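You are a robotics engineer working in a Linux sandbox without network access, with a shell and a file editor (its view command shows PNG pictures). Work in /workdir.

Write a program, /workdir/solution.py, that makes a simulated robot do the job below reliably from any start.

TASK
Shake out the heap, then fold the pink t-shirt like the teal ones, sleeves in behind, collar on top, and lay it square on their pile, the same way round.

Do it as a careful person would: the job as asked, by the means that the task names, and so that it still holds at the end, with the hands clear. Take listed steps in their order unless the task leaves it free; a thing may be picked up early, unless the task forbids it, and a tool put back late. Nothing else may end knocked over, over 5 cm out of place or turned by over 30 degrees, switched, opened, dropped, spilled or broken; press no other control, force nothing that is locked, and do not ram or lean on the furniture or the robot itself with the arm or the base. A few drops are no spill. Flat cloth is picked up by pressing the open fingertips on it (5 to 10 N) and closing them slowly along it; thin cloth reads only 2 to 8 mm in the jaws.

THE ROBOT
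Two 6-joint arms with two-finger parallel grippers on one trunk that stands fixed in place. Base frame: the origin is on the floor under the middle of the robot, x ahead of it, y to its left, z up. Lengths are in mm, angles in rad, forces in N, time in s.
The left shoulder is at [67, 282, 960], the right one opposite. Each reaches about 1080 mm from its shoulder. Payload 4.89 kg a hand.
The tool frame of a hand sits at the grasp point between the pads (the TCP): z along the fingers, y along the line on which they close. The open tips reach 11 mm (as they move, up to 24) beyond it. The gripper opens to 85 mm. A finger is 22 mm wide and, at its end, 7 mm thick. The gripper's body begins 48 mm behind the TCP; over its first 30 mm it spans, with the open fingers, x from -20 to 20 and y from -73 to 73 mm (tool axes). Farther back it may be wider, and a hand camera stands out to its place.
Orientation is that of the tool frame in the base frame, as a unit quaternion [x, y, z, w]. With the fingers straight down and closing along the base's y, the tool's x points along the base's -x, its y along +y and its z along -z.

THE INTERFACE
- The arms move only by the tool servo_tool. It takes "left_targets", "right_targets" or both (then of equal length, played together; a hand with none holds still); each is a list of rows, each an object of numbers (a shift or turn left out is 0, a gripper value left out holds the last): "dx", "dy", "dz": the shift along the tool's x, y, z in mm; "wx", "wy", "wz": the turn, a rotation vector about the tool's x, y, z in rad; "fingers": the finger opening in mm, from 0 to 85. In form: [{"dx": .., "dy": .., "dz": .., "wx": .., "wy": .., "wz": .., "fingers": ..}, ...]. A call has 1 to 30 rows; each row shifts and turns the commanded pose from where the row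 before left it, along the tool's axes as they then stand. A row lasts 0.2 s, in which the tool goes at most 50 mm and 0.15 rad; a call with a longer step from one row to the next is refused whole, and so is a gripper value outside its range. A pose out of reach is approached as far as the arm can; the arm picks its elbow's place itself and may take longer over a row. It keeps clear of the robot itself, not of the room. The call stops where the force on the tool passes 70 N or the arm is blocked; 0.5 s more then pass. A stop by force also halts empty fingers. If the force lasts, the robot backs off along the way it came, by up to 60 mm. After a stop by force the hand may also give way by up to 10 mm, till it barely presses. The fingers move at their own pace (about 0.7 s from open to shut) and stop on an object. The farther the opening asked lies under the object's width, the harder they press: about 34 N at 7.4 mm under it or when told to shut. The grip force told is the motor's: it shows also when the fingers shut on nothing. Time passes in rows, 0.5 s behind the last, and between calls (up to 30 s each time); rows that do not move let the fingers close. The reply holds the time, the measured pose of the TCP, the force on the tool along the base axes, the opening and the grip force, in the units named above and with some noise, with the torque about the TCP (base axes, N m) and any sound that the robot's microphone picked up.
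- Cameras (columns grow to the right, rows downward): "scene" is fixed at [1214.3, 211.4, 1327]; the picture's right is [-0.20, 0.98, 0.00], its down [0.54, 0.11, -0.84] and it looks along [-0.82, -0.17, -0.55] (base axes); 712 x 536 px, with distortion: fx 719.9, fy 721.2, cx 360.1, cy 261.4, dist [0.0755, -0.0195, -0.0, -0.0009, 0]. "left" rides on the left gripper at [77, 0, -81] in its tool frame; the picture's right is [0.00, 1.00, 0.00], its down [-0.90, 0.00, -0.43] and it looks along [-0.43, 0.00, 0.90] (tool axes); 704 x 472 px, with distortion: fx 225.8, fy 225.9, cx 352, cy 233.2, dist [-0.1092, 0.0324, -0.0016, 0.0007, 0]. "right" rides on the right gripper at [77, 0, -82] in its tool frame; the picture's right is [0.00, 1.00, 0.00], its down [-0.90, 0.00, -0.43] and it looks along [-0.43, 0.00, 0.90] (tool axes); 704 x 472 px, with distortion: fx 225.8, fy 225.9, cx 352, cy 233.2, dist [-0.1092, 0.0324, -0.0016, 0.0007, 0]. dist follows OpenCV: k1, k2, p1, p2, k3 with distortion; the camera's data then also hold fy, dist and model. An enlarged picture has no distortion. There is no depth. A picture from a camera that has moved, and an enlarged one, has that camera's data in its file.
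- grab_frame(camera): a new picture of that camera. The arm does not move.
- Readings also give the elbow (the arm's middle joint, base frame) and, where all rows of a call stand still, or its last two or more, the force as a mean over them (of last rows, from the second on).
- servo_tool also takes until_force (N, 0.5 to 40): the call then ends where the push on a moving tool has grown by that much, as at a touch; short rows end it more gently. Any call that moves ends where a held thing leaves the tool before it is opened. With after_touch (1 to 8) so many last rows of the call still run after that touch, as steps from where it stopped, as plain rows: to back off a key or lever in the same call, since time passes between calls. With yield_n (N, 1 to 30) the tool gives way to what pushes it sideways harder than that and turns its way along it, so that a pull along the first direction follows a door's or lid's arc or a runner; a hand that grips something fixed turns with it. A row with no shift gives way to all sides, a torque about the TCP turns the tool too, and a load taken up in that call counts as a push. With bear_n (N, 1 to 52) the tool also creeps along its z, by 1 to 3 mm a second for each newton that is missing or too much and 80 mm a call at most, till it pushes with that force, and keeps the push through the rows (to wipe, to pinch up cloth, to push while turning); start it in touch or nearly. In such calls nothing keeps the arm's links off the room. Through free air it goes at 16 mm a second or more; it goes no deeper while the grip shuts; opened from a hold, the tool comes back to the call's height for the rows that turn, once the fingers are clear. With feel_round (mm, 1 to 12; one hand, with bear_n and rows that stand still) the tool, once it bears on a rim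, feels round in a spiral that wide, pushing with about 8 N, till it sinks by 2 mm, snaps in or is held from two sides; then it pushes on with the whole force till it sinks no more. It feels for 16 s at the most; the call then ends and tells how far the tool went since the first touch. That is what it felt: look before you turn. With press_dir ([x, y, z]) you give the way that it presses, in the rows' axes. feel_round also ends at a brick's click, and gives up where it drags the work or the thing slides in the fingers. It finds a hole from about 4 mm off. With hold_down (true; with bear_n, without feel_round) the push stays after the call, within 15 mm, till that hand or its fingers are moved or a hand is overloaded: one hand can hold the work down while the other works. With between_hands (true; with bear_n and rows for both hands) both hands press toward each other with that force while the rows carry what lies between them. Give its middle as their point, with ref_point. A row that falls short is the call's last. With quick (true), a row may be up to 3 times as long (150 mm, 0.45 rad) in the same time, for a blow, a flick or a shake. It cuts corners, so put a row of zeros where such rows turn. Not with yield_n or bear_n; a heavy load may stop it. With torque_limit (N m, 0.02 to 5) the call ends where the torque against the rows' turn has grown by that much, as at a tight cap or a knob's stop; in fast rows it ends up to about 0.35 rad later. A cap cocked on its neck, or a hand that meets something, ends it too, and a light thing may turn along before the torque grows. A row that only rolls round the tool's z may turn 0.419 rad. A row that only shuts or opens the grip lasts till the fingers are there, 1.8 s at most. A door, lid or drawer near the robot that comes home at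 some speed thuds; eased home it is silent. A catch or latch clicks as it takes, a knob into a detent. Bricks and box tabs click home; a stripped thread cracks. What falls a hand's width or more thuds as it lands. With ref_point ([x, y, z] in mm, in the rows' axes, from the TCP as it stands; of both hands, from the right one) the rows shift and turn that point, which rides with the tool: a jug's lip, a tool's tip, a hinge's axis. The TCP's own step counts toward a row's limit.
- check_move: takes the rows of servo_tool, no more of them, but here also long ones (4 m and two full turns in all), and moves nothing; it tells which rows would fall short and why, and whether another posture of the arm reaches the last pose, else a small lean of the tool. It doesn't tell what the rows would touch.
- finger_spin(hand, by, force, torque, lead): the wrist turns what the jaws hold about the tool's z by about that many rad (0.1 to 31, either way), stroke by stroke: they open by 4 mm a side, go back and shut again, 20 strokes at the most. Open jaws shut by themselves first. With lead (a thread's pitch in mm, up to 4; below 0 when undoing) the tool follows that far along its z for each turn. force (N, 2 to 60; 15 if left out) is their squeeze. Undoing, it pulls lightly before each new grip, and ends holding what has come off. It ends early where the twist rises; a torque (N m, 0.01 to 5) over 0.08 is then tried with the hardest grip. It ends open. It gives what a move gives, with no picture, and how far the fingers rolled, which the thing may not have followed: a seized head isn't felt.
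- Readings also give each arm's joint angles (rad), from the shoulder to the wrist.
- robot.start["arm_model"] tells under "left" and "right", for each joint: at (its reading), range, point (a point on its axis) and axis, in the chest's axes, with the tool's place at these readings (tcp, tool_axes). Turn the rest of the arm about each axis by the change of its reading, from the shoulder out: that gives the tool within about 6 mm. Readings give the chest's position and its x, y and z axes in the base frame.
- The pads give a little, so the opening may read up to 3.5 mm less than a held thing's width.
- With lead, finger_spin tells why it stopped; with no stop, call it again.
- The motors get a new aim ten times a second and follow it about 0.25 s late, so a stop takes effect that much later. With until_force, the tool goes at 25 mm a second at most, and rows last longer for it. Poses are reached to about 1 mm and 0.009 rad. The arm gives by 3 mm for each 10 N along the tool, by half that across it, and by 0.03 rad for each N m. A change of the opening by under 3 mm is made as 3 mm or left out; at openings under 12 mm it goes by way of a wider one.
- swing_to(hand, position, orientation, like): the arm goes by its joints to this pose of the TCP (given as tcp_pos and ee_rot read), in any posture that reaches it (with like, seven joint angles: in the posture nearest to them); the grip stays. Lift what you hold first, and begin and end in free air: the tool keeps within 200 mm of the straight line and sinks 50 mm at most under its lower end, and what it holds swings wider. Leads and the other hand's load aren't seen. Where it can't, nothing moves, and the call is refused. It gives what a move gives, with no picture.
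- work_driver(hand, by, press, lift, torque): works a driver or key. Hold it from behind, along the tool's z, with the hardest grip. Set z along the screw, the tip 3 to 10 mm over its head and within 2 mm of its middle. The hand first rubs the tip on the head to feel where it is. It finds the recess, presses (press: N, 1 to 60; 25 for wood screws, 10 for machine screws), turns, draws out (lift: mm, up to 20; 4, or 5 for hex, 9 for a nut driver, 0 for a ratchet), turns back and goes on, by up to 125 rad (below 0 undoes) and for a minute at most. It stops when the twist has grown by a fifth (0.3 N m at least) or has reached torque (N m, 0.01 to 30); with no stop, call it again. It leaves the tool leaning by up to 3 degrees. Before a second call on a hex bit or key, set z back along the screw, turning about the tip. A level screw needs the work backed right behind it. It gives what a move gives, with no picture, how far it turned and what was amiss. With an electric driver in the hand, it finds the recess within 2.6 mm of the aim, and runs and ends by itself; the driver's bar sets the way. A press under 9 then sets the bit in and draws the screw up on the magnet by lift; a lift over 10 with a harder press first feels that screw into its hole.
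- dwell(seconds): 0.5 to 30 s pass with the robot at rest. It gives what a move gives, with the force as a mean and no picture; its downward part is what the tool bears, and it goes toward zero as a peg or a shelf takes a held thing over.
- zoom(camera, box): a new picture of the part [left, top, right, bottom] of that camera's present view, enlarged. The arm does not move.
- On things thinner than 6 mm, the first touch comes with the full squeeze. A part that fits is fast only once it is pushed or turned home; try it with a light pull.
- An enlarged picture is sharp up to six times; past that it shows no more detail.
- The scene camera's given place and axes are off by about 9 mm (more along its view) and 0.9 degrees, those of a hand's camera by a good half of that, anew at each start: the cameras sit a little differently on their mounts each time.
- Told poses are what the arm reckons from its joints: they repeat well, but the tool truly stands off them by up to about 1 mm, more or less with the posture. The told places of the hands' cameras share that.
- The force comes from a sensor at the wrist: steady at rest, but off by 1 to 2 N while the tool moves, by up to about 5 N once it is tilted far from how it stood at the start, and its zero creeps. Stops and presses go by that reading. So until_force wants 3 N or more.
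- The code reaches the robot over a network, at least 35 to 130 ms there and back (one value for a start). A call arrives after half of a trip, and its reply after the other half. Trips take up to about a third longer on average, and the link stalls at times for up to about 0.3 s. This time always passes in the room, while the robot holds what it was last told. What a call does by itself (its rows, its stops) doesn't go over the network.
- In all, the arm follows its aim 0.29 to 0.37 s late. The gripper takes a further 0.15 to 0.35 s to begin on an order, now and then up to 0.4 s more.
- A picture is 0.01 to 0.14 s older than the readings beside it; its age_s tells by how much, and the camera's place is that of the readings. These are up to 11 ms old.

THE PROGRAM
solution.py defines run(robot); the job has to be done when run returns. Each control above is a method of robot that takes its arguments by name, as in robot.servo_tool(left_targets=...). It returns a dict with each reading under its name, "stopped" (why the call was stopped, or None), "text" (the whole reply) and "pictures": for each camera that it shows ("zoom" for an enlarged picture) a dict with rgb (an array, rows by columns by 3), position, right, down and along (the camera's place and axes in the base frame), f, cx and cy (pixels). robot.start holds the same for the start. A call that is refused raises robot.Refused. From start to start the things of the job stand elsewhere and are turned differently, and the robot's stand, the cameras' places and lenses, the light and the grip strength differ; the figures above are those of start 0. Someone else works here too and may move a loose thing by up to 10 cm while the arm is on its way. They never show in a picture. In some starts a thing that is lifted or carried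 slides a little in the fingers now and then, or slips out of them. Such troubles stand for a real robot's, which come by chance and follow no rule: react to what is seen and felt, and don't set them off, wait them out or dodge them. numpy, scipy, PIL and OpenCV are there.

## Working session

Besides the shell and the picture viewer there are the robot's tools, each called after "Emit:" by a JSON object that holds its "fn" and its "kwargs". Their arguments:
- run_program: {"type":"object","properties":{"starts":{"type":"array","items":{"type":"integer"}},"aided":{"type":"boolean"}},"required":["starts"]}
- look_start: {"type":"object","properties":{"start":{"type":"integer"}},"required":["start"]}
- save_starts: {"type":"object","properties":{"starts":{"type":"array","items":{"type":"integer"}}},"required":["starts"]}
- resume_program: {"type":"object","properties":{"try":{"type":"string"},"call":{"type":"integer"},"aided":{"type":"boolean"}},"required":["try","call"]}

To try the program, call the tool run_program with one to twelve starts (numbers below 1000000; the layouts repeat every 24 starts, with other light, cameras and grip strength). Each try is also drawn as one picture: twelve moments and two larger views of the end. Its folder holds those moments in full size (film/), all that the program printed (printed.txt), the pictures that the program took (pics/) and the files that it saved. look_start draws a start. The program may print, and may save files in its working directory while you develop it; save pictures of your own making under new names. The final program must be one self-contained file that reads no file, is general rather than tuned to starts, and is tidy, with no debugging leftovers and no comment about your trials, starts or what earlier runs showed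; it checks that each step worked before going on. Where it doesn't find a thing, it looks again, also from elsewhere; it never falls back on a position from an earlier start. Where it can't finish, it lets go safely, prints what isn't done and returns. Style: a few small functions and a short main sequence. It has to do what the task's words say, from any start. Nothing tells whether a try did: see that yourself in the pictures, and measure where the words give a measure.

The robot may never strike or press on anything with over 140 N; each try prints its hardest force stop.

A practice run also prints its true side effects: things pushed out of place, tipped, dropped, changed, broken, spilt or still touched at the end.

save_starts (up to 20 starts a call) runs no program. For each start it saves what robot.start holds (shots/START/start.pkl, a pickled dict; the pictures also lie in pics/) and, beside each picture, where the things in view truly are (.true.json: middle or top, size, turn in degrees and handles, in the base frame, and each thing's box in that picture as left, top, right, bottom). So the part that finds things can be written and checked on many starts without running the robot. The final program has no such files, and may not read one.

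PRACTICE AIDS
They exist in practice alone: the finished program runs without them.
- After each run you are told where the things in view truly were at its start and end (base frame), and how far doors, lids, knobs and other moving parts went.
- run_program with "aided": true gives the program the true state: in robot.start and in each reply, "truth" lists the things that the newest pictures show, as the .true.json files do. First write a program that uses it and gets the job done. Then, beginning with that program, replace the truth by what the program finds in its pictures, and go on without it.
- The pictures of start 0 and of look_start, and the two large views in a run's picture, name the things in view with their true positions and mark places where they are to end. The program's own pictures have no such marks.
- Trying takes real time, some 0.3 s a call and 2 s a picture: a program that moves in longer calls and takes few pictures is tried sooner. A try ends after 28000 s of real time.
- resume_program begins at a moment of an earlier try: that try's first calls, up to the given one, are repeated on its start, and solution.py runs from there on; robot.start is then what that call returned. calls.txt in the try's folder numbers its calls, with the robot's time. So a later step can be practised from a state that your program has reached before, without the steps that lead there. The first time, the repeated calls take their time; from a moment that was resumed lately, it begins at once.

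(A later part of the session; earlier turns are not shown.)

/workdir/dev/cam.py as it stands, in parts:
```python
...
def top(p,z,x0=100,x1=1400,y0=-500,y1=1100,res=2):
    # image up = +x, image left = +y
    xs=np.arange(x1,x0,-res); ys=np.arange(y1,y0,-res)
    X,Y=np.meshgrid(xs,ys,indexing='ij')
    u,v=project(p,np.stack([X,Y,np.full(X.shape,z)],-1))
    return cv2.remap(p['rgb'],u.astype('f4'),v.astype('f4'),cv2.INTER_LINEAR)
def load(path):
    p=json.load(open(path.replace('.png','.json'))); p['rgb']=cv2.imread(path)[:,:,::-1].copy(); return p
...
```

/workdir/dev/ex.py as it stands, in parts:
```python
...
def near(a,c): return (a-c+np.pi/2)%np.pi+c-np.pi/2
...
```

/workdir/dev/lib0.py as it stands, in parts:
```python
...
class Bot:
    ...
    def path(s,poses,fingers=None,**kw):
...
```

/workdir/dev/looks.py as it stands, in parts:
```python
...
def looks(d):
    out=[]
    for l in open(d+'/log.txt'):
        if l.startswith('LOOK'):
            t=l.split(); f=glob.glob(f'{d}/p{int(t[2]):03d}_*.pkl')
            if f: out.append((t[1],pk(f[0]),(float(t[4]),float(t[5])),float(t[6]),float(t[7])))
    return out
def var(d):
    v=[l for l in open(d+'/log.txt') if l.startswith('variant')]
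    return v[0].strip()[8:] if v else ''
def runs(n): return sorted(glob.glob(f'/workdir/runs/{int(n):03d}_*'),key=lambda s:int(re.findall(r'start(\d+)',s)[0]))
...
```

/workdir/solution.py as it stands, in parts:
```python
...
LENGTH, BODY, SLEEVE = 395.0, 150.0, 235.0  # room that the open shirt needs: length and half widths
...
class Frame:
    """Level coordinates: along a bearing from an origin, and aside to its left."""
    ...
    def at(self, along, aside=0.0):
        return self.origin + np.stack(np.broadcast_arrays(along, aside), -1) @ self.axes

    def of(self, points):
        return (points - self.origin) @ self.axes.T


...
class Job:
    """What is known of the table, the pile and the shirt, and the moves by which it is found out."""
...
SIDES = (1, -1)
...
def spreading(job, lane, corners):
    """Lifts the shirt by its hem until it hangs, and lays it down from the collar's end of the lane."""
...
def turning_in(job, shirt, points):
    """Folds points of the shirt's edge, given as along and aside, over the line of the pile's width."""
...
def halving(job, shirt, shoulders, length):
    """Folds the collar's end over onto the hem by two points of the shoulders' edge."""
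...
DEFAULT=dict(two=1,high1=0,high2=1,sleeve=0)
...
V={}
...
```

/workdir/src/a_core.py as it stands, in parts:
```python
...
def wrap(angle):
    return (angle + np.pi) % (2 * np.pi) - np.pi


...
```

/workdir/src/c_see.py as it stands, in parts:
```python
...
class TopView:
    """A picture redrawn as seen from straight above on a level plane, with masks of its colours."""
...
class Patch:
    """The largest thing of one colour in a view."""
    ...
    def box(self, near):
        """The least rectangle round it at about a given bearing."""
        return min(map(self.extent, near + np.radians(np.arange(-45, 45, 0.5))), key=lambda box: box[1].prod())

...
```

```bash
cd /workdir; cat > dev/fake.py <<'EOF'
"""a Job from the true layout, for planning tests"""
import sys,os,pickle,numpy as np
sys.path.insert(0,'/workdir/dev'); os.makedirs('/tmp/fake',exist_ok=True); os.chdir('/tmp/fake')
exec(compile(open('/workdir/solution.py').read(),'solution.py','exec'),globals())
V.update(DEFAULT)
LAY=pickle.load(open('/workdir/dev/layouts.pkl','rb'))
class R: pass
def fake(k):
    r=R(); r.start=pickle.load(open(f'/workdir/shots/{k}/start.pkl','rb')); job=Job(r); v=LAY[k]; T=Frame(v['table'][:2],v['table'][2]); p=v['things']['folded teal t-shirt']
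    job.table,job.pile_top=739.3,788.7; job.pile=Frame(p['centre'][:2],np.radians(p['yaw']-90)); job.pile_half=np.array([97,89.]); job.rim=T.at(*np.array([(0,0),(1000,0),(1000,800),(0,800)]).T); job.shirt=np.array(v['things']['pink t-shirt']['centre'][:2])
    return job,T
EOF
cat > /tmp/t.py <<'EOF'
exec(open('/workdir/dev/fake.py').read())
for k in (0,3,8,11,18,22):
    job,T=fake(k); print('L',k,'table',np.int32(T.origin),'%.0f'%np.degrees(T.angle),'pile vu',np.int32(T.of(job.pile.origin)))
    for v,u,a in ((95,0,0),(130,0,0),(170,0,0),(200,0,0),(230,0,0),(130,20,-10),(160,30,-15)):
        lane=Frame(T.at(v,u),T.angle+np.pi/2+np.radians(a))
        far=turning_in(job,lane,[(35,-BODY),(0.75*LENGTH,-210)]); near=turning_in(job,lane,[(35,BODY),(0.75*LENGTH,210)])
        print('   ',v,u,a,'far %.1f near %.1f halve %.1f spread %.1f'%(far.cost,near.cost,halving(job, lane, [(LENGTH - 18, 66 * side) for side in SIDES], LENGTH).cost,spreading(job, lane, lane.at(75, np.array([140, -140]))).cost))
EOF
python3 /tmp/t.py
```

```text
L 0 table [ 725 -190] 45 pile vu [178 533]
    95 0 0 far 1.3 near 0.0 halve 0.6 spread 0.1
    130 0 0 far 1.7 near 0.0 halve 0.5 spread 0.3
    170 0 0 far 4.0 near 0.0 halve 0.5 spread 0.4
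    200 0 0 far 106.0 near 0.0 halve 1.0 spread 0.5
    230 0 0 far 417.2 near 0.1 halve 0.4 spread 0.8
    130 20 -10 far 3.1 near 0.0 halve 1.0 spread 0.3
    160 30 -15 far 315.8 near 0.0 halve 0.7 spread 0.5
L 3 table [619 215] 45 pile vu [166 618]
    95 0 0 far 491.5 near 1.1 halve 2.6 spread 2.7
    130 0 0 far 644.0 near 0.9 halve 2.5 spread 3.8
    170 0 0 far 925.3 near 1.4 halve 3.6 spread 5.1
    200 0 0 far 1306.7 near 2.3 halve 213.7 spread 7.5
    230 0 0 far 1408.1 near 3.9 halve 425.1 spread 313.8
    130 20 -10 far 608.8 near 0.6 halve 214.6 spread 333.7
    160 30 -15 far 843.2 near 0.8 halve 550.6 spread 577.4
L 8 table [595 165] 45 pile vu [161 539]
    95 0 0 far 438.4 near 0.1 halve 2.1 spread 2.8
    130 0 0 far 472.5 near 0.0 halve 1.3 spread 2.9
    170 0 0 far 526.2 near 0.2 halve 1.4 spread 2.9
    200 0 0 far 728.4 near 0.5 halve 2.2 spread 3.6
    230 0 0 far 946.5 near 1.2 halve 3.0 spread 5.1
    130 20 -10 far 447.3 near 0.2 halve 2.3 spread 4.5
    160 30 -15 far 466.8 near 1.0 halve 109.1 spread 525.7
L 11 table [294 139] 0 pile vu [156 566]
    95 0 0 far 0.0 near 0.9 halve 419.2 spread 6.5
    130 0 0 far 0.0 near 0.5 halve 211.9 spread 5.9
    170 0 0 far 0.0 near 0.4 halve 107.1 spread 207.3
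    200 0 0 far 0.0 near 0.3 halve 5.6 spread 209.1
    230 0 0 far 0.0 near 0.1 halve 5.2 spread 211.0
    130 20 -10 far 0.0 near 0.3 halve 110.3 spread 321.9
    160 30 -15 far 0.0 near 0.1 halve 418.3 spread 553.3
L 18 table [635   0] 0 pile vu [174 571]
    95 0 0 far 1.0 near 0.0 halve 2.6 spread 4.0
    130 0 0 far 1.9 near 0.0 halve 3.8 spread 6.2
    170 0 0 far 3.0 near 0.0 halve 6.4 spread 211.2
    200 0 0 far 5.6 near 0.0 halve 214.8 spread 418.4
    230 0 0 far 416.0 near 0.1 halve 415.2 spread 530.5
    130 20 -10 far 1.5 near 0.0 halve 416.4 spread 540.2
    160 30 -15 far 3.1 near 0.0 halve 443.6 spread 608.0
L 22 table [491  48] 0 pile vu [167 586]
    95 0 0 far 0.0 near 0.0 halve 1.8 spread 3.1
    130 0 0 far 0.0 near 0.0 halve 2.7 spread 4.3
    170 0 0 far 0.2 near 0.0 halve 3.2 spread 4.6
    200 0 0 far 0.5 near 0.0 halve 4.0 spread 106.2
    230 0 0 far 1.1 near 0.0 halve 4.7 spread 208.6
    130 20 -10 far 0.0 near 0.0 halve 6.7 spread 317.7
    160 30 -15 far 0.2 near 0.0 halve 421.0 spread 549.8
```

```bash
cd /workdir; cat > dev/score.py <<'EOF'
"""final silhouette in the frame of the (start) top teal"""
import sys,re,pickle; sys.path.insert(0,'/workdir/dev')
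from looks import *
G={}; exec(''.join(open('/workdir/src/'+f).read() for f in('a_core.py','b_plan.py','c_see.py')),G); globals().update({k:v for k,v in G.items() if k in('TopView','Patch','Frame','wrap','midway','bearing','norm')})
L=pickle.load(open('/workdir/dev/layouts.pkl','rb'))
def shape(P,ang):
    b,h=P.box(ang); q=b.of(P.points); 
    # protrusion: beyond the line where the width of the silhouette falls under 40 %
    pro=[]
    for ax in(0,1):
        for s in(1,-1):
            x=s*q[:,ax]; hist,e=np.histogram(x,np.arange(-150,151,3)); pro.append(x.max()-e[1:][hist>0.35*hist.max()].max())
    return b,h,P.area/(4*h.prod()),pro
for n in sys.argv[1:]:
  for d in runs(n):
    s=int(d.split('start')[1].split('_')[0]); top=L[s%24]['things']['folded teal t-shirt']; T=Frame(top['centre'][:2],np.radians(top['yaw']-90)); out=f'{s} L{s%24:<2d}'
    LK=looks(d)
    for want,z in(('half',750),('placed',800)):
        c=[x for x in LK if x[0]==want]
        if not c: continue
        tag,p,c,_,turn=c[-1]; P=Patch(TopView(p,c,z),'pink'); b,h,fill,pro=shape(P,turn+np.pi/2)
        out+=f' | {want} {2*h[0]:.0f}x{2*h[1]:.0f} fill {fill:.2f} out {max(pro):2.0f} print {np.ptp(b.of(P.print)[:,1]) if len(P.print) else 0:3.0f}'
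        if want=='placed':
            q=T.of(P.outline); e=[-q[:,0].min()-99.5,q[:,0].max()-99.5,-q[:,1].min()-90,q[:,1].max()-90]
            out+=' turn %4.1f edges collar %3.0f fold %3.0f far %3.0f near %3.0f'%(np.degrees(wrap(b.angle-T.angle)),*e)
    print(out,var(d))
EOF
python3 dev/score.py 11 12
```

```text
864 L0  | half 208x212 fill 0.82 out 14 print 124 | placed 190x194 fill 0.91 out  8 print 120 turn  4.0 edges collar   1 fold  -4 far   4 near  10 
865 L1  | half 181x242 fill 0.87 out  7 print  97 | placed 193x164 fill 0.80 out 15 print  60 turn 53.5 edges collar  -2 fold  -5 far  10 near  -2 
866 L2  | half 222x193 fill 0.89 out  6 print 118 | placed 207x163 fill 0.82 out 11 print  65 turn 76.0 edges collar   5 fold -21 far  15 near  14 
867 L3  
871 L7  | half 196x232 fill 0.88 out  8 print 121 | placed 194x207 fill 0.85 out  7 print  93 turn 82.0 edges collar  13 fold  -2 far  24 near  -4 
872 L8  | half 187x219 fill 0.90 out  6 print 108 | placed 187x213 fill 0.87 out 12 print 100 turn  0.5 edges collar   7 fold -19 far  17 near  15 
875 L11 | half 190x218 fill 0.94 out  5 print 117 | placed 189x192 fill 0.86 out 11 print 106 turn 87.0 edges collar  -3 fold  -3 far  11 near  -1 
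879 L15 | half 197x209 fill 0.92 out  6 print 117 | placed 192x207 fill 0.93 out  4 print 106 turn  0.5 edges collar  -0 fold  -6 far  16 near  11 
881 L17 | half 193x227 fill 0.90 out  9 print 116 | placed 193x182 fill 0.83 out  6 print  90 turn 93.0 edges collar -15 fold  -1 far  12 near   1 
882 L18 | half 197x262 fill 0.84 out 20 print 125 | placed 199x241 fill 0.85 out 10 print 115 turn -2.0 edges collar  13 fold -10 far  31 near  29 
885 L21 | half 189x193 fill 0.93 out  1 print  98 | placed 185x192 fill 0.97 out  0 print 110 turn -6.0 edges collar   4 fold -11 far   4 near  16 
886 L22 | half 194x246 fill 0.87 out 12 print 118 | placed 188x217 fill 0.77 out 15 print 124 turn 72.5 edges collar  22 fold  12 far   9 near   5 
889 L1  | half 207x293 fill 0.71 out 29 print  70 | placed 195x243 fill 0.78 out 16 print  76 turn  6.2 edges collar   2 fold  -1 far  24 near  41 two=1 high1=1 high2=1
890 L2  | half 211x188 fill 0.86 out 22 print 119 | placed 186x189 fill 0.93 out  4 print 122 turn  5.3 edges collar -17 fold  10 far  11 near  -0 two=1 high1=1 high2=1
891 L3  | half 187x228 fill 0.84 out 15 print 112 | placed 190x206 fill 0.84 out 22 print 112 turn -8.2 edges collar  -0 fold  -2 far   8 near  27 two=1 high1=1 high2=1
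893 L5  | half 192x199 fill 0.91 out  6 print 112 | placed 193x190 fill 0.89 out  8 print  99 turn -1.6 edges collar  -1 fold  -3 far   1 near  10 two=1 high1=0 high2=1
895 L7  | half 217x185 fill 0.85 out 16 print 128 | placed 223x191 fill 0.86 out  9 print 120 turn  4.8 edges collar  11 fold  17 far   4 near  12 two=1 high1=1 high2=1
896 L8  | half 195x233 fill 0.79 out 29 print 115 | placed 199x227 fill 0.81 out 26 print 111 turn -3.5 edges collar   2 fold   4 far  20 near  26 two=1 high1=0 high2=1
897 L9  | half 184x187 fill 0.90 out  8 print 114 | placed 191x191 fill 0.88 out  9 print 121 turn  5.3 edges collar  -0 fold  -3 far  -2 near  11 two=1 high1=1 high2=1
899 L11 | half 187x213 fill 0.89 out  7 print 124 | placed 197x200 fill 0.86 out 10 print 102 turn -5.0 edges collar  16 fold -11 far   2 near  22 two=1 high1=1 high2=1
901 L13 | half 188x237 fill 0.87 out  8 print 126 | placed 199x190 fill 0.80 out 20 print 115 turn -2.2 edges collar   7 fold  -5 far   0 near   9 two=1 high1=2 high2=1
904 L16 | half 225x199 fill 0.90 out  5 print 130 | placed 196x204 fill 0.93 out  5 print 125 turn  2.6 edges collar -10 fold   9 far  11 near  15 two=1 high1=1 high2=2
906 L18 | half 192x242 fill 0.84 out 22 print 122 | placed 200x221 fill 0.88 out 11 print 115 turn -3.0 edges collar  13 fold -10 far  18 near  26 two=1 high1=1 high2=1
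910 L22 | half 199x249 fill 0.84 out 10 print 123 | placed 193x209 fill 0.87 out  8 print  92 turn -15.0 edges collar   9 fold   6 far  17 near  24 two=1 high1=1 high2=1
```

```bash
cd /workdir; ls; wc -l src/*.py; cat src/a_core.py
```

```text
__pycache__
dev
pics
runs
shots
solution.py
src
start0
  213 src/a_core.py
  106 src/b_plan.py
  110 src/c_see.py
  315 src/d_job.py
  268 src/e_steps.py
   58 src/z_dbg.py
 1070 total
"""Shakes out the pink T-shirt, folds it like the teal ones and lays it on their pile.

Lengths are in mm and angles in rad, in the robot's base frame.
"""
import contextlib
import heapq
import itertools

import cv2
import numpy as np
from scipy import ndimage
from scipy.spatial.transform import Rotation

HANDS = ("left", "right")
OTHER = {"left": "right", "right": "left"}
UP = np.array([0.0, 0.0, 1.0])

UPPER_ARM, FOREARM, WRIST_SIDE, WRIST_AHEAD, TOOL = 425.0, 392.0, 134.0, 100.0, 242.0
TIP = 24.5                                  # shut fingertips beyond the TCP
CAMERA = np.array([77.0, 0.0, -81.0])       # in the tool frame
VIEW = [150, 0, 550, 290]                   # the part of a hand's picture that the fingers leave free

HOVER = 130.0                               # empty hands travel this high over the table
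HOLDING = 1.0                               # least opening with cloth in the jaws
LENGTH, BODY, SLEEVE = 395.0, 150.0, 235.0  # room that the open shirt needs: length and half widths
BOARD = 36.0                                # room left round the pile for its board


class Trouble(Exception):
    """A step did not work."""


# ---------------------------------------------------------------- geometry

def norm(v):
    return np.linalg.norm(v, axis=-1)


def unit(v):
    return np.asarray(v, float) / np.maximum(norm(v), 1e-9)[..., None]


def heading(angle):
    return np.stack([np.cos(angle), np.sin(angle)], -1)


def bearing(v):
    return np.arctan2(v[..., 1], v[..., 0])


def across(v):
    """The level direction a quarter turn to the left of v."""
    return np.stack([-v[..., 1], v[..., 0]], -1)


def wrap(angle):
    return (angle + np.pi) % (2 * np.pi) - np.pi


def midway(values):
    return (values.min(0) + values.max(0)) / 2


class Frame:
    """Level coordinates: along a bearing from an origin, and aside to its left."""

    def __init__(self, origin, angle):
        self.origin, self.angle = np.asarray(origin, float), float(angle)
        self.axes = np.array([heading(angle), across(heading(angle))])

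    def at(self, along, aside=0.0):
        return self.origin + np.stack(np.broadcast_arrays(along, aside), -1) @ self.axes

    def of(self, points):
        return (points - self.origin) @ self.axes.T


# ---------------------------------------------------------------- arms

def tool_axes(pose):
    """A pose is the place of the shut fingertips, a yaw, and a level vector by which the fingers lean."""
    pose = np.asarray(pose, float)
    flat = pose.reshape(-1, 6)
    lean = Rotation.from_rotvec(np.c_[flat[:, 5], -flat[:, 4], np.zeros(len(flat))])
    turn = lean * Rotation.from_rotvec(np.outer(flat[:, 3], UP))
    return (turn.as_matrix() * [-1, 1, -1]).reshape(*pose.shape[:-1], 3, 3)


def moved(pose, level=(0, 0), up=0.0, lean=(0, 0)):
    return pose + np.r_[level, up, 0, lean]


class Arm:
    """Where an arm's links are at a pose, with the elbow up."""

    def __init__(self, start, hand):
        self.base = np.add(start["chest position"], start["arm_model"][hand]["point"][0])
        self.inward = -np.sign(self.base[1])

    def distance(self, point):
        return norm(point[..., :2] - self.base[:2])

    def azimuth(self, point):
        side = np.arcsin(WRIST_SIDE / np.maximum(self.distance(point), WRIST_SIDE))
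        return bearing(point[..., :2] - self.base[:2]) - self.inward * side

    def upright(self, place, height):
        return np.r_[place, height, self.azimuth(place), 0, 0]

    def swing(self, a, b, count):
        """Poses from a to b, round the arm's base."""
        poses = np.linspace(a, b, count)
        offsets = np.array([a[:2], b[:2]]) - self.base[:2]
        radii, angles = np.linspace(*norm(offsets), count), np.linspace(*bearing(offsets), count)
        poses[:, :2] = self.base[:2] + radii[:, None] * heading(angles)
        return poses

    def links(self, pose):
        """Returns the room to the nearest limit of the joints (mm) and spheres (x, y, z, r) round the links."""
        axes = tool_axes(pose)
        fingers = axes[..., 2]
        tcp = pose[..., :3] - TIP * fingers
        wrist = tcp - TOOL * fingers
        azimuth = self.azimuth(wrist)
        out = np.stack([np.cos(azimuth), np.sin(azimuth), 0 * azimuth], -1)
        pitch = np.cross(UP, out)
        side, ahead = self.inward * pitch, unit(np.cross(fingers, pitch))
        knuckle = wrist - WRIST_AHEAD * ahead
        span = knuckle - WRIST_SIDE * side - self.base
        cosine = (UPPER_ARM ** 2 + norm(span) ** 2 - FOREARM ** 2) / (2 * UPPER_ARM * norm(span))
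        rise = np.arctan2(span[..., 2], (span * out).sum(-1)) + np.arccos(np.clip(cosine, -1, 1))
        elbow = self.base + UPPER_ARM * (np.cos(rise)[..., None] * out + np.sin(rise)[..., None] * UP)
        roll = np.arctan2((axes[..., 1] * ahead).sum(-1), -(axes[..., 0] * ahead).sum(-1))
        room = np.min([UPPER_ARM + FOREARM - 12 - norm(span), (span * out).sum(-1) - 170,
                       200 * (2.95 - np.abs(roll)), 200 * (3.3 - np.abs(pose[..., 3] - azimuth))], axis=0)
        jaws, body = axes[..., 1], tcp - 65 * fingers
        parts = [(self.base + WRIST_SIDE * side, elbow + WRIST_SIDE * side, 5, 65),
                 (elbow, self.base + span, 6, 52),
                 (knuckle - 70 * side, knuckle - 15 * ahead, 2, 50),
                 (wrist + 10 * ahead, tcp - 110 * fingers, 4, 48),
                 (wrist - 25 * fingers, tcp + axes @ CAMERA, 2, np.array([48, 30])),
                 (body - 42 * jaws, body + 42 * jaws, 2, 28)]
        spheres = [np.concatenate([a + t * (b - a), np.full(a.shape[:-1] + (1,), r)], -1)
                   for a, b, n, radii in parts for t, r in zip(np.linspace(0, 1, n), np.broadcast_to(radii, n))]
        return room, np.stack(spheres, -2)


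def gap(a, b):
    """Least distance between two sets of spheres."""
    p, q = a[..., :3], b[..., :3]
    squares = (p * p).sum(-1)[..., :, None] + (q * q).sum(-1)[..., None, :] - 2 * p @ q.swapaxes(-1, -2)
    return (np.sqrt(np.abs(squares)) - a[..., :, None, 3] - b[..., None, :, 3]).min((-1, -2))


class Rig:
    """Moves the hands through poses in the base frame and keeps the newest readings."""

    def __init__(self, robot):
        self.robot, self.reading = robot, robot.start
        self.arm = {hand: Arm(robot.start, hand) for hand in HANDS}
        self.pose = {hand: self.measured(hand) for hand in HANDS}

    def measured(self, hand):
        axes = Rotation.from_quat(self.reading[hand + "_ee_rot"]).as_matrix()
        tcp, fingers = np.array(self.reading[hand + "_tcp_pos"]), axes[:, 2]
        pose = np.r_[tcp + TIP * fingers, 0.0, unit(fingers[:2]) * np.arccos(np.clip(-fingers[2], -1, 1))]
        upright = tool_axes(pose).T @ axes
        azimuth = self.arm[hand].azimuth(tcp - TOOL * fingers)
        pose[3] = azimuth + wrap(-np.arctan2(upright[1, 0], upright[0, 0]) - azimuth)
        return pose

    def holds(self, hand):
        return self.reading[hand + "_gripper_width"] >= HOLDING

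    def push(self, hand):
        return self.reading[hand + "_ft_force"][2]

    def paths(self, ways, step, turn=0.14):
        """Equally many poses for each hand, from where it is through its waypoints, in short enough steps."""
        ways = {hand: np.vstack([self.pose[hand], way]) for hand, way in ways.items()}
        legs = np.array([np.diff(way, axis=0) for way in ways.values()])
        rows = np.maximum((norm(legs[..., :3]) + TIP * norm(legs[..., 4:])) / step, norm(legs[..., 3:]) / turn)
        counts = np.ceil(rows.max(0) + 1e-6).astype(int)
        return {hand: np.vstack([np.linspace(a, b, n + 1)[1:] for a, b, n in zip(way, way[1:], counts)])
                for hand, way in ways.items()}

    def play(self, paths, fingers=None, **options):
        """Plays equally long lists of poses, one row each. Tells whether the hands got to their ends."""
        rows = {}
        for hand, path in paths.items():
            poses = np.vstack([self.pose[hand], path])
            axes = tool_axes(poses)
            shift = np.einsum("nij,ni->nj", axes[:-1], np.diff(poses[:, :3] - TIP * axes[..., 2], axis=0))
            turn = Rotation.from_matrix(axes[:-1].transpose(0, 2, 1) @ axes[1:]).as_rotvec()
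            grip = {} if fingers is None else {"fingers": float(fingers)}
            rows[hand] = [dict(zip(("dx", "dy", "dz", "wx", "wy", "wz"), row), **grip)
                          for row in np.c_[shift, turn].tolist()]
        for first in range(0, len(path), 30):
            targets = {hand + "_targets": rows[hand][first:first + 30] for hand in rows}
            self.reading = self.robot.servo_tool(**targets, **options)
            aims = {hand: np.array(path[first:first + 30][-1]) for hand, path in paths.items()}
            now = {hand: self.measured(hand) for hand in paths}
            if self.reading["stopped"] or any(norm(now[hand][:3] - aims[hand][:3]) > 12 for hand in paths):
                self.pose.update(now)
                return False
            self.pose.update(aims)
        return True

    def go(self, ways, step=45.0, **options):
        return self.play(self.paths(ways, step), **options)

    def dash(self, ways, **options):
        return self.play(self.paths(ways, 140.0, 0.42), quick=True, **options)
```

```bash
cd /workdir; cat src/b_plan.py src/c_see.py
```

```text
# ---------------------------------------------------------------- choosing postures and routes

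TILTS = [(0, 0)] + [(tilt, side) for tilt in (0.2, 0.4, 0.6, 0.8, 1.0) for side in range(12)]
LEANS = np.array([tilt * heading(side * np.pi / 6) for tilt, side in TILTS])     # ahead and left of the yaw
LEVEL = np.array([side % 6 == 0 and tilt < 0.9 for tilt, side in TILTS])         # both fingertips equally high
BENDS = np.square(LEANS[:, None] - LEANS).sum(-1)
OUT_OF_REACH = 100.0                                                             # cost of a way that can't be gone


def shortfall(margin):
    """Cost of a margin in mm: none from 30 mm on, prohibitive under zero."""
    return np.square(np.maximum(30 - margin, 0) / 30) + np.where(margin < 0, OUT_OF_REACH, 0)


def cheapest(costs):
    """The run of leans, one for each stop, with the least cost. The lean stays while a hand picks up or lets go."""
    total, back = costs[0], []
    for index, cost in enumerate(costs[1:], 1):
        options = total + (2 if 2 < index < len(costs) - 1 else 1e4) * BENDS
        back.append(options.argmin(1))
        total = options.min(1) + cost
    run = [total.argmin()]
    for choice in back[::-1]:
        run.append(choice[run[-1]])
    return total.min(), np.array(run[::-1])


class Way:
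    """One hand's stops (x, y, z, yaw) with every lean that it might take at them.

    They are: above the cloth, on it open, on it shut, those of the carry, and above the last of these.
    """

    def __init__(self, arm, stops, floor, penalty):
        ahead = heading(stops[:, 3:])
        leans = LEANS[:, :1] * ahead + LEANS[:, 1:] * across(ahead)
        self.arm, self.poses = arm, np.concatenate([stops[:, None].repeat(len(LEANS), 1), leans], -1)
        room, self.spheres = arm.links(self.poses)
        clearance = (self.spheres[..., 2] - self.spheres[..., 3] - floor(self.spheres[..., :2])).min(-1)
        self.costs = 0.6 * np.square(LEANS).sum(-1) + shortfall(room) + shortfall(2 * clearance - 10)
        self.costs[1] = np.where(LEVEL, self.costs[1] + penalty, np.inf)
        self.cost, self.run = cheapest(self.costs)

    def chosen(self, values, run):
        return values[np.arange(len(values)), run]

    def beside(self, other, other_run):
        """The cost of both ways and this one's leans, given the other's."""
        distance = gap(self.spheres, other.chosen(other.spheres, other_run)[:, None])
        cost, run = cheapest(self.costs + shortfall(distance))
        return cost + other.chosen(other.costs, other_run).sum(), run


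def postures(ways):
    """The cost and the poses of the best of the ways that are offered for one hand or for each of two."""
    best = np.inf, ()
    for choice in sorted(itertools.product(*ways), key=lambda choice: sum(way.cost for way in choice))[:8]:
        cost, runs = sum(way.cost for way in choice), [way.run for way in choice]
        if cost >= best[0]:
            break
        if len(choice) == 2:
            for turn in (0, 1, 0):
                cost, runs[turn] = choice[turn].beside(choice[1 - turn], runs[1 - turn])
        poses = [way.chosen(way.poses, run) for way, run in zip(choice, runs)]
        rooms, spheres = zip(*(way.arm.links(np.linspace(own[:-1], own[1:], 5)) for way, own in zip(choice, poses)))
        cost += shortfall(8 + min(np.min(rooms), gap(*spheres).min() if len(choice) == 2 else np.inf))
        if cost < best[0]:
            best = cost, poses
    return best


def detours(arm, pose):
    """Poses drawn back, swung outward or raised from a given one."""
    offset = pose[:2] - arm.base[:2]
    for back, outward, up in ((220, 0, 40), (0, 0.4, 0), (250, 0.6, 120), (60, 0, 220)):
        place = arm.base[:2] + max(norm(offset) - back, 430) * heading(bearing(offset) - arm.inward * outward)
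        upright = arm.upright(place, pose[2] + up)
        upright[3] += np.clip(pose[3] - arm.azimuth(pose), -2.4, 2.4)
        yield upright if back else np.r_[upright[:4], Frame((0, 0), -arm.inward * outward).at(*pose[4:])]


def route(arms, starts, goals, margin):
    """The quickest list of poses for both hands by which they get to their goals and keep clear of each other."""
    nodes = [np.array([starts[hand], goals[hand], *detours(arms[hand], starts[hand]),
                       *detours(arms[hand], goals[hand])]) for hand in HANDS]
    rows = [np.maximum(norm(n[:, None, :3] - n[:, :3]) / 130, norm(n[:, None, 3:] - n[:, 3:]) / 0.4) for n in nodes]
    links = [arms[hand].links(np.array([[arms[hand].swing(a, b, 25) for b in own] for a in own]))
             for hand, own in zip(HANDS, nodes)]
    (left_room, left), (right_room, right) = links
    least_gap = min(margin, *(gap(left[i, i, 0], right[i, i, 0]) - 2 for i in (0, 1)))
    usable = [room.min(-1) > min(0, room[0, 0, 0], room[1, 1, 0]) - 4 for room in (left_room, right_room)]
    queue, done = [(0.0, 0.0, [(0, 0)])], set()
    while queue:
        _, cost, steps = heapq.heappop(queue)
        (i, j), (before_i, before_j) = steps[-1], steps[-2:][0]
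        if (i, j) in done or gap(left[before_i, i], right[before_j, j]).min() < least_gap:
            continue
        if (i, j) == (1, 1):
            return [{"left": nodes[0][i], "right": nodes[1][j]} for i, j in steps]
        done.add((i, j))
        for k, m in itertools.product(np.flatnonzero(usable[0][i]), np.flatnonzero(usable[1][j])):
            total = cost + 2 + max(rows[0][i, k], rows[1][j, m]) + 0.2 * (rows[0][i, k] + rows[1][j, m])
            heapq.heappush(queue, (total + max(rows[0][k, 1], rows[1][m, 1]), total, steps + [(k, m)]))
    raise Trouble("the arms find no way round each other")


# ---------------------------------------------------------------- seeing

def project(picture, points):
    """Pixel columns and rows of points in the base frame; -1 for those far out of view."""
    offset = np.asarray(points, np.float32) - np.float32(picture["position"])
    depth = np.maximum(offset @ np.float32(picture["along"]), 1e-3)
    x, y = (np.clip(offset @ np.float32(picture[axis]) / depth, -3, 3) for axis in ("right", "down"))
    k1, k2, p1, p2, k3 = (float(k) for k in picture.get("dist", np.zeros(5)))
    r2 = x * x + y * y
    gain = 1 + r2 * (k1 + r2 * (k2 + r2 * k3))
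    column = picture["cx"] + picture["f"] * (x * gain + 2 * p1 * x * y + p2 * (r2 + 2 * x * x))
    row = picture["cy"] + picture.get("fy", picture["f"]) * (y * gain + 2 * p2 * x * y + p1 * (r2 + 2 * y * y))
    return np.where(r2 < 6, column, -1).astype(np.float32), np.where(r2 < 6, row, -1).astype(np.float32)


class TopView:
    """A picture redrawn as seen from straight above on a level plane, with masks of its colours."""

    def __init__(self, picture, middle, height, half=360.0, cell=1.5):
        self.origin, self.cell = np.asarray(middle, float) - half, cell
        steps = np.arange(0, 2 * half, cell)
        self.places = np.stack(np.meshgrid(steps, steps), -1) + self.origin
        points = np.concatenate([self.places, np.full(self.places.shape[:2] + (1,), height)], -1)
        rgb = cv2.remap(np.ascontiguousarray(picture["rgb"]), *project(picture, points), cv2.INTER_LINEAR)
        self.seen = rgb.any(-1)
        smooth = cv2.GaussianBlur(rgb, (0, 0), 0.8).astype(np.float32)
        self.hsv = cv2.cvtColor(smooth, cv2.COLOR_RGB2HSV)
        woody = self.coloured(10, 50, 0.15, 70)
        if woody.mean() > 0.005:            # the table top tells the light's colour and strength
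            smooth *= np.float32([180, 142, 114]) / np.median(smooth[woody], axis=0)
            self.hsv = cv2.cvtColor(smooth, cv2.COLOR_RGB2HSV)
        self.masks = {"wood": self.coloured(10, 50, 0.18, 80), "teal": self.coloured(165, 212, 0.3, 50),
                      "pink": self.coloured(290, 340, 0.3, 25) | self.coloured(290, 346, 0.3, 165)}

    def coloured(self, low, high, least_saturation, least_value):
        hue, saturation, value = cv2.split(self.hsv)
        return (hue > low) & (hue < high) & (saturation > least_saturation) & (value > least_value)

    def disc(self, radius):
        return cv2.getStructuringElement(cv2.MORPH_ELLIPSE, (2 * int(radius / self.cell) + 1,) * 2)

    def shrunk(self, mask, by):
        return cv2.erode(mask.astype(np.uint8), self.disc(by), borderValue=0) > 0

    def blob(self, mask, grain=4.0):
        """The largest patch of a mask, without specks and holes."""
        labels, count = ndimage.label(cv2.morphologyEx(mask.astype(np.uint8), cv2.MORPH_OPEN, self.disc(grain)))
        if not count:
            return mask & False
        return ndimage.binary_fill_holes(labels == 1 + np.argmax(np.bincount(labels.ravel())[1:]))

    def outline(self, mask):
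        contours = cv2.findContours(mask.astype(np.uint8), cv2.RETR_EXTERNAL, cv2.CHAIN_APPROX_NONE)[0]
        return max(contours, key=len)[:, 0] * self.cell + self.origin


class Patch:
    """The largest thing of one colour in a view."""

    def __init__(self, view, colour, where=True):
        mask = view.blob(view.masks[colour] & where)
        self.points, self.area = view.places[mask], mask.sum() * view.cell ** 2
        if self.area < 5000:
            raise Trouble(f"nothing {colour} is in view")
        self.middle, self.outline = self.points.mean(0), view.outline(mask)
        self.whole = not (mask & ~view.shrunk(view.seen, 5)).any()
        self.print = view.places[view.shrunk(mask, 8) & view.shrunk(~view.masks[colour], 2)]
        self.shows_print = len(self.print) * view.cell ** 2 > 200

    def extent(self, angle):
        """The frame in the middle of the rectangle round it at a given bearing, and its half sides."""
        frame = Frame((0, 0), angle)
        local = frame.of(self.outline)
        return Frame(frame.at(*midway(local)), angle), np.ptp(local, axis=0) / 2

    def box(self, near):
        """The least rectangle round it at about a given bearing."""
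        return min(map(self.extent, near + np.radians(np.arange(-45, 45, 0.5))), key=lambda box: box[1].prod())

    def folded_box(self):
        """The rectangle round a folded shirt, heading away from the collar.

        The print runs across the chest, and the sloping shoulders leave the collar's end emptier than the fold's.
        """
        if not self.shows_print:
            raise Trouble("no print shows on the folded shirt")
        frame, half = self.extent(bearing(np.linalg.eigh(np.cov(self.print.T))[1][:, 0]))
        along = frame.of(self.points)[:, 0]
        turned = (along < 25 - half[0]).sum() > (along > half[0] - 25).sum()
        return Frame(frame.origin, frame.angle + np.pi * turned), half


def sighting(pictures):
    """The level at which the pictures agree best on the pink and the teal, and where these are at that level."""
    best = 0.6, None
    for level in range(550, 1000, 15):
        views = [TopView(picture, (750, 100), level, half=850, cell=9) for picture in pictures]
        seen, score, places = sum(view.seen * 1 for view in views), 0.0, []
        for colour in ("pink", "teal"):
            votes = sum(view.masks[colour] * 1 for view in views)
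            mask = views[0].blob(votes >= 2, 18)
            if mask.sum() * views[0].cell ** 2 > 8000:
                places.append(np.average(views[0].places[mask], axis=0, weights=votes[mask]))
                near = norm(views[0].places - places[-1]) < 300
                score += (votes * (votes - 1))[mask].sum() / (votes * (seen - 1))[near].sum()
        if len(places) == 2 and score > best[0]:
            best = score, (level, *places)
    return best[1]
```

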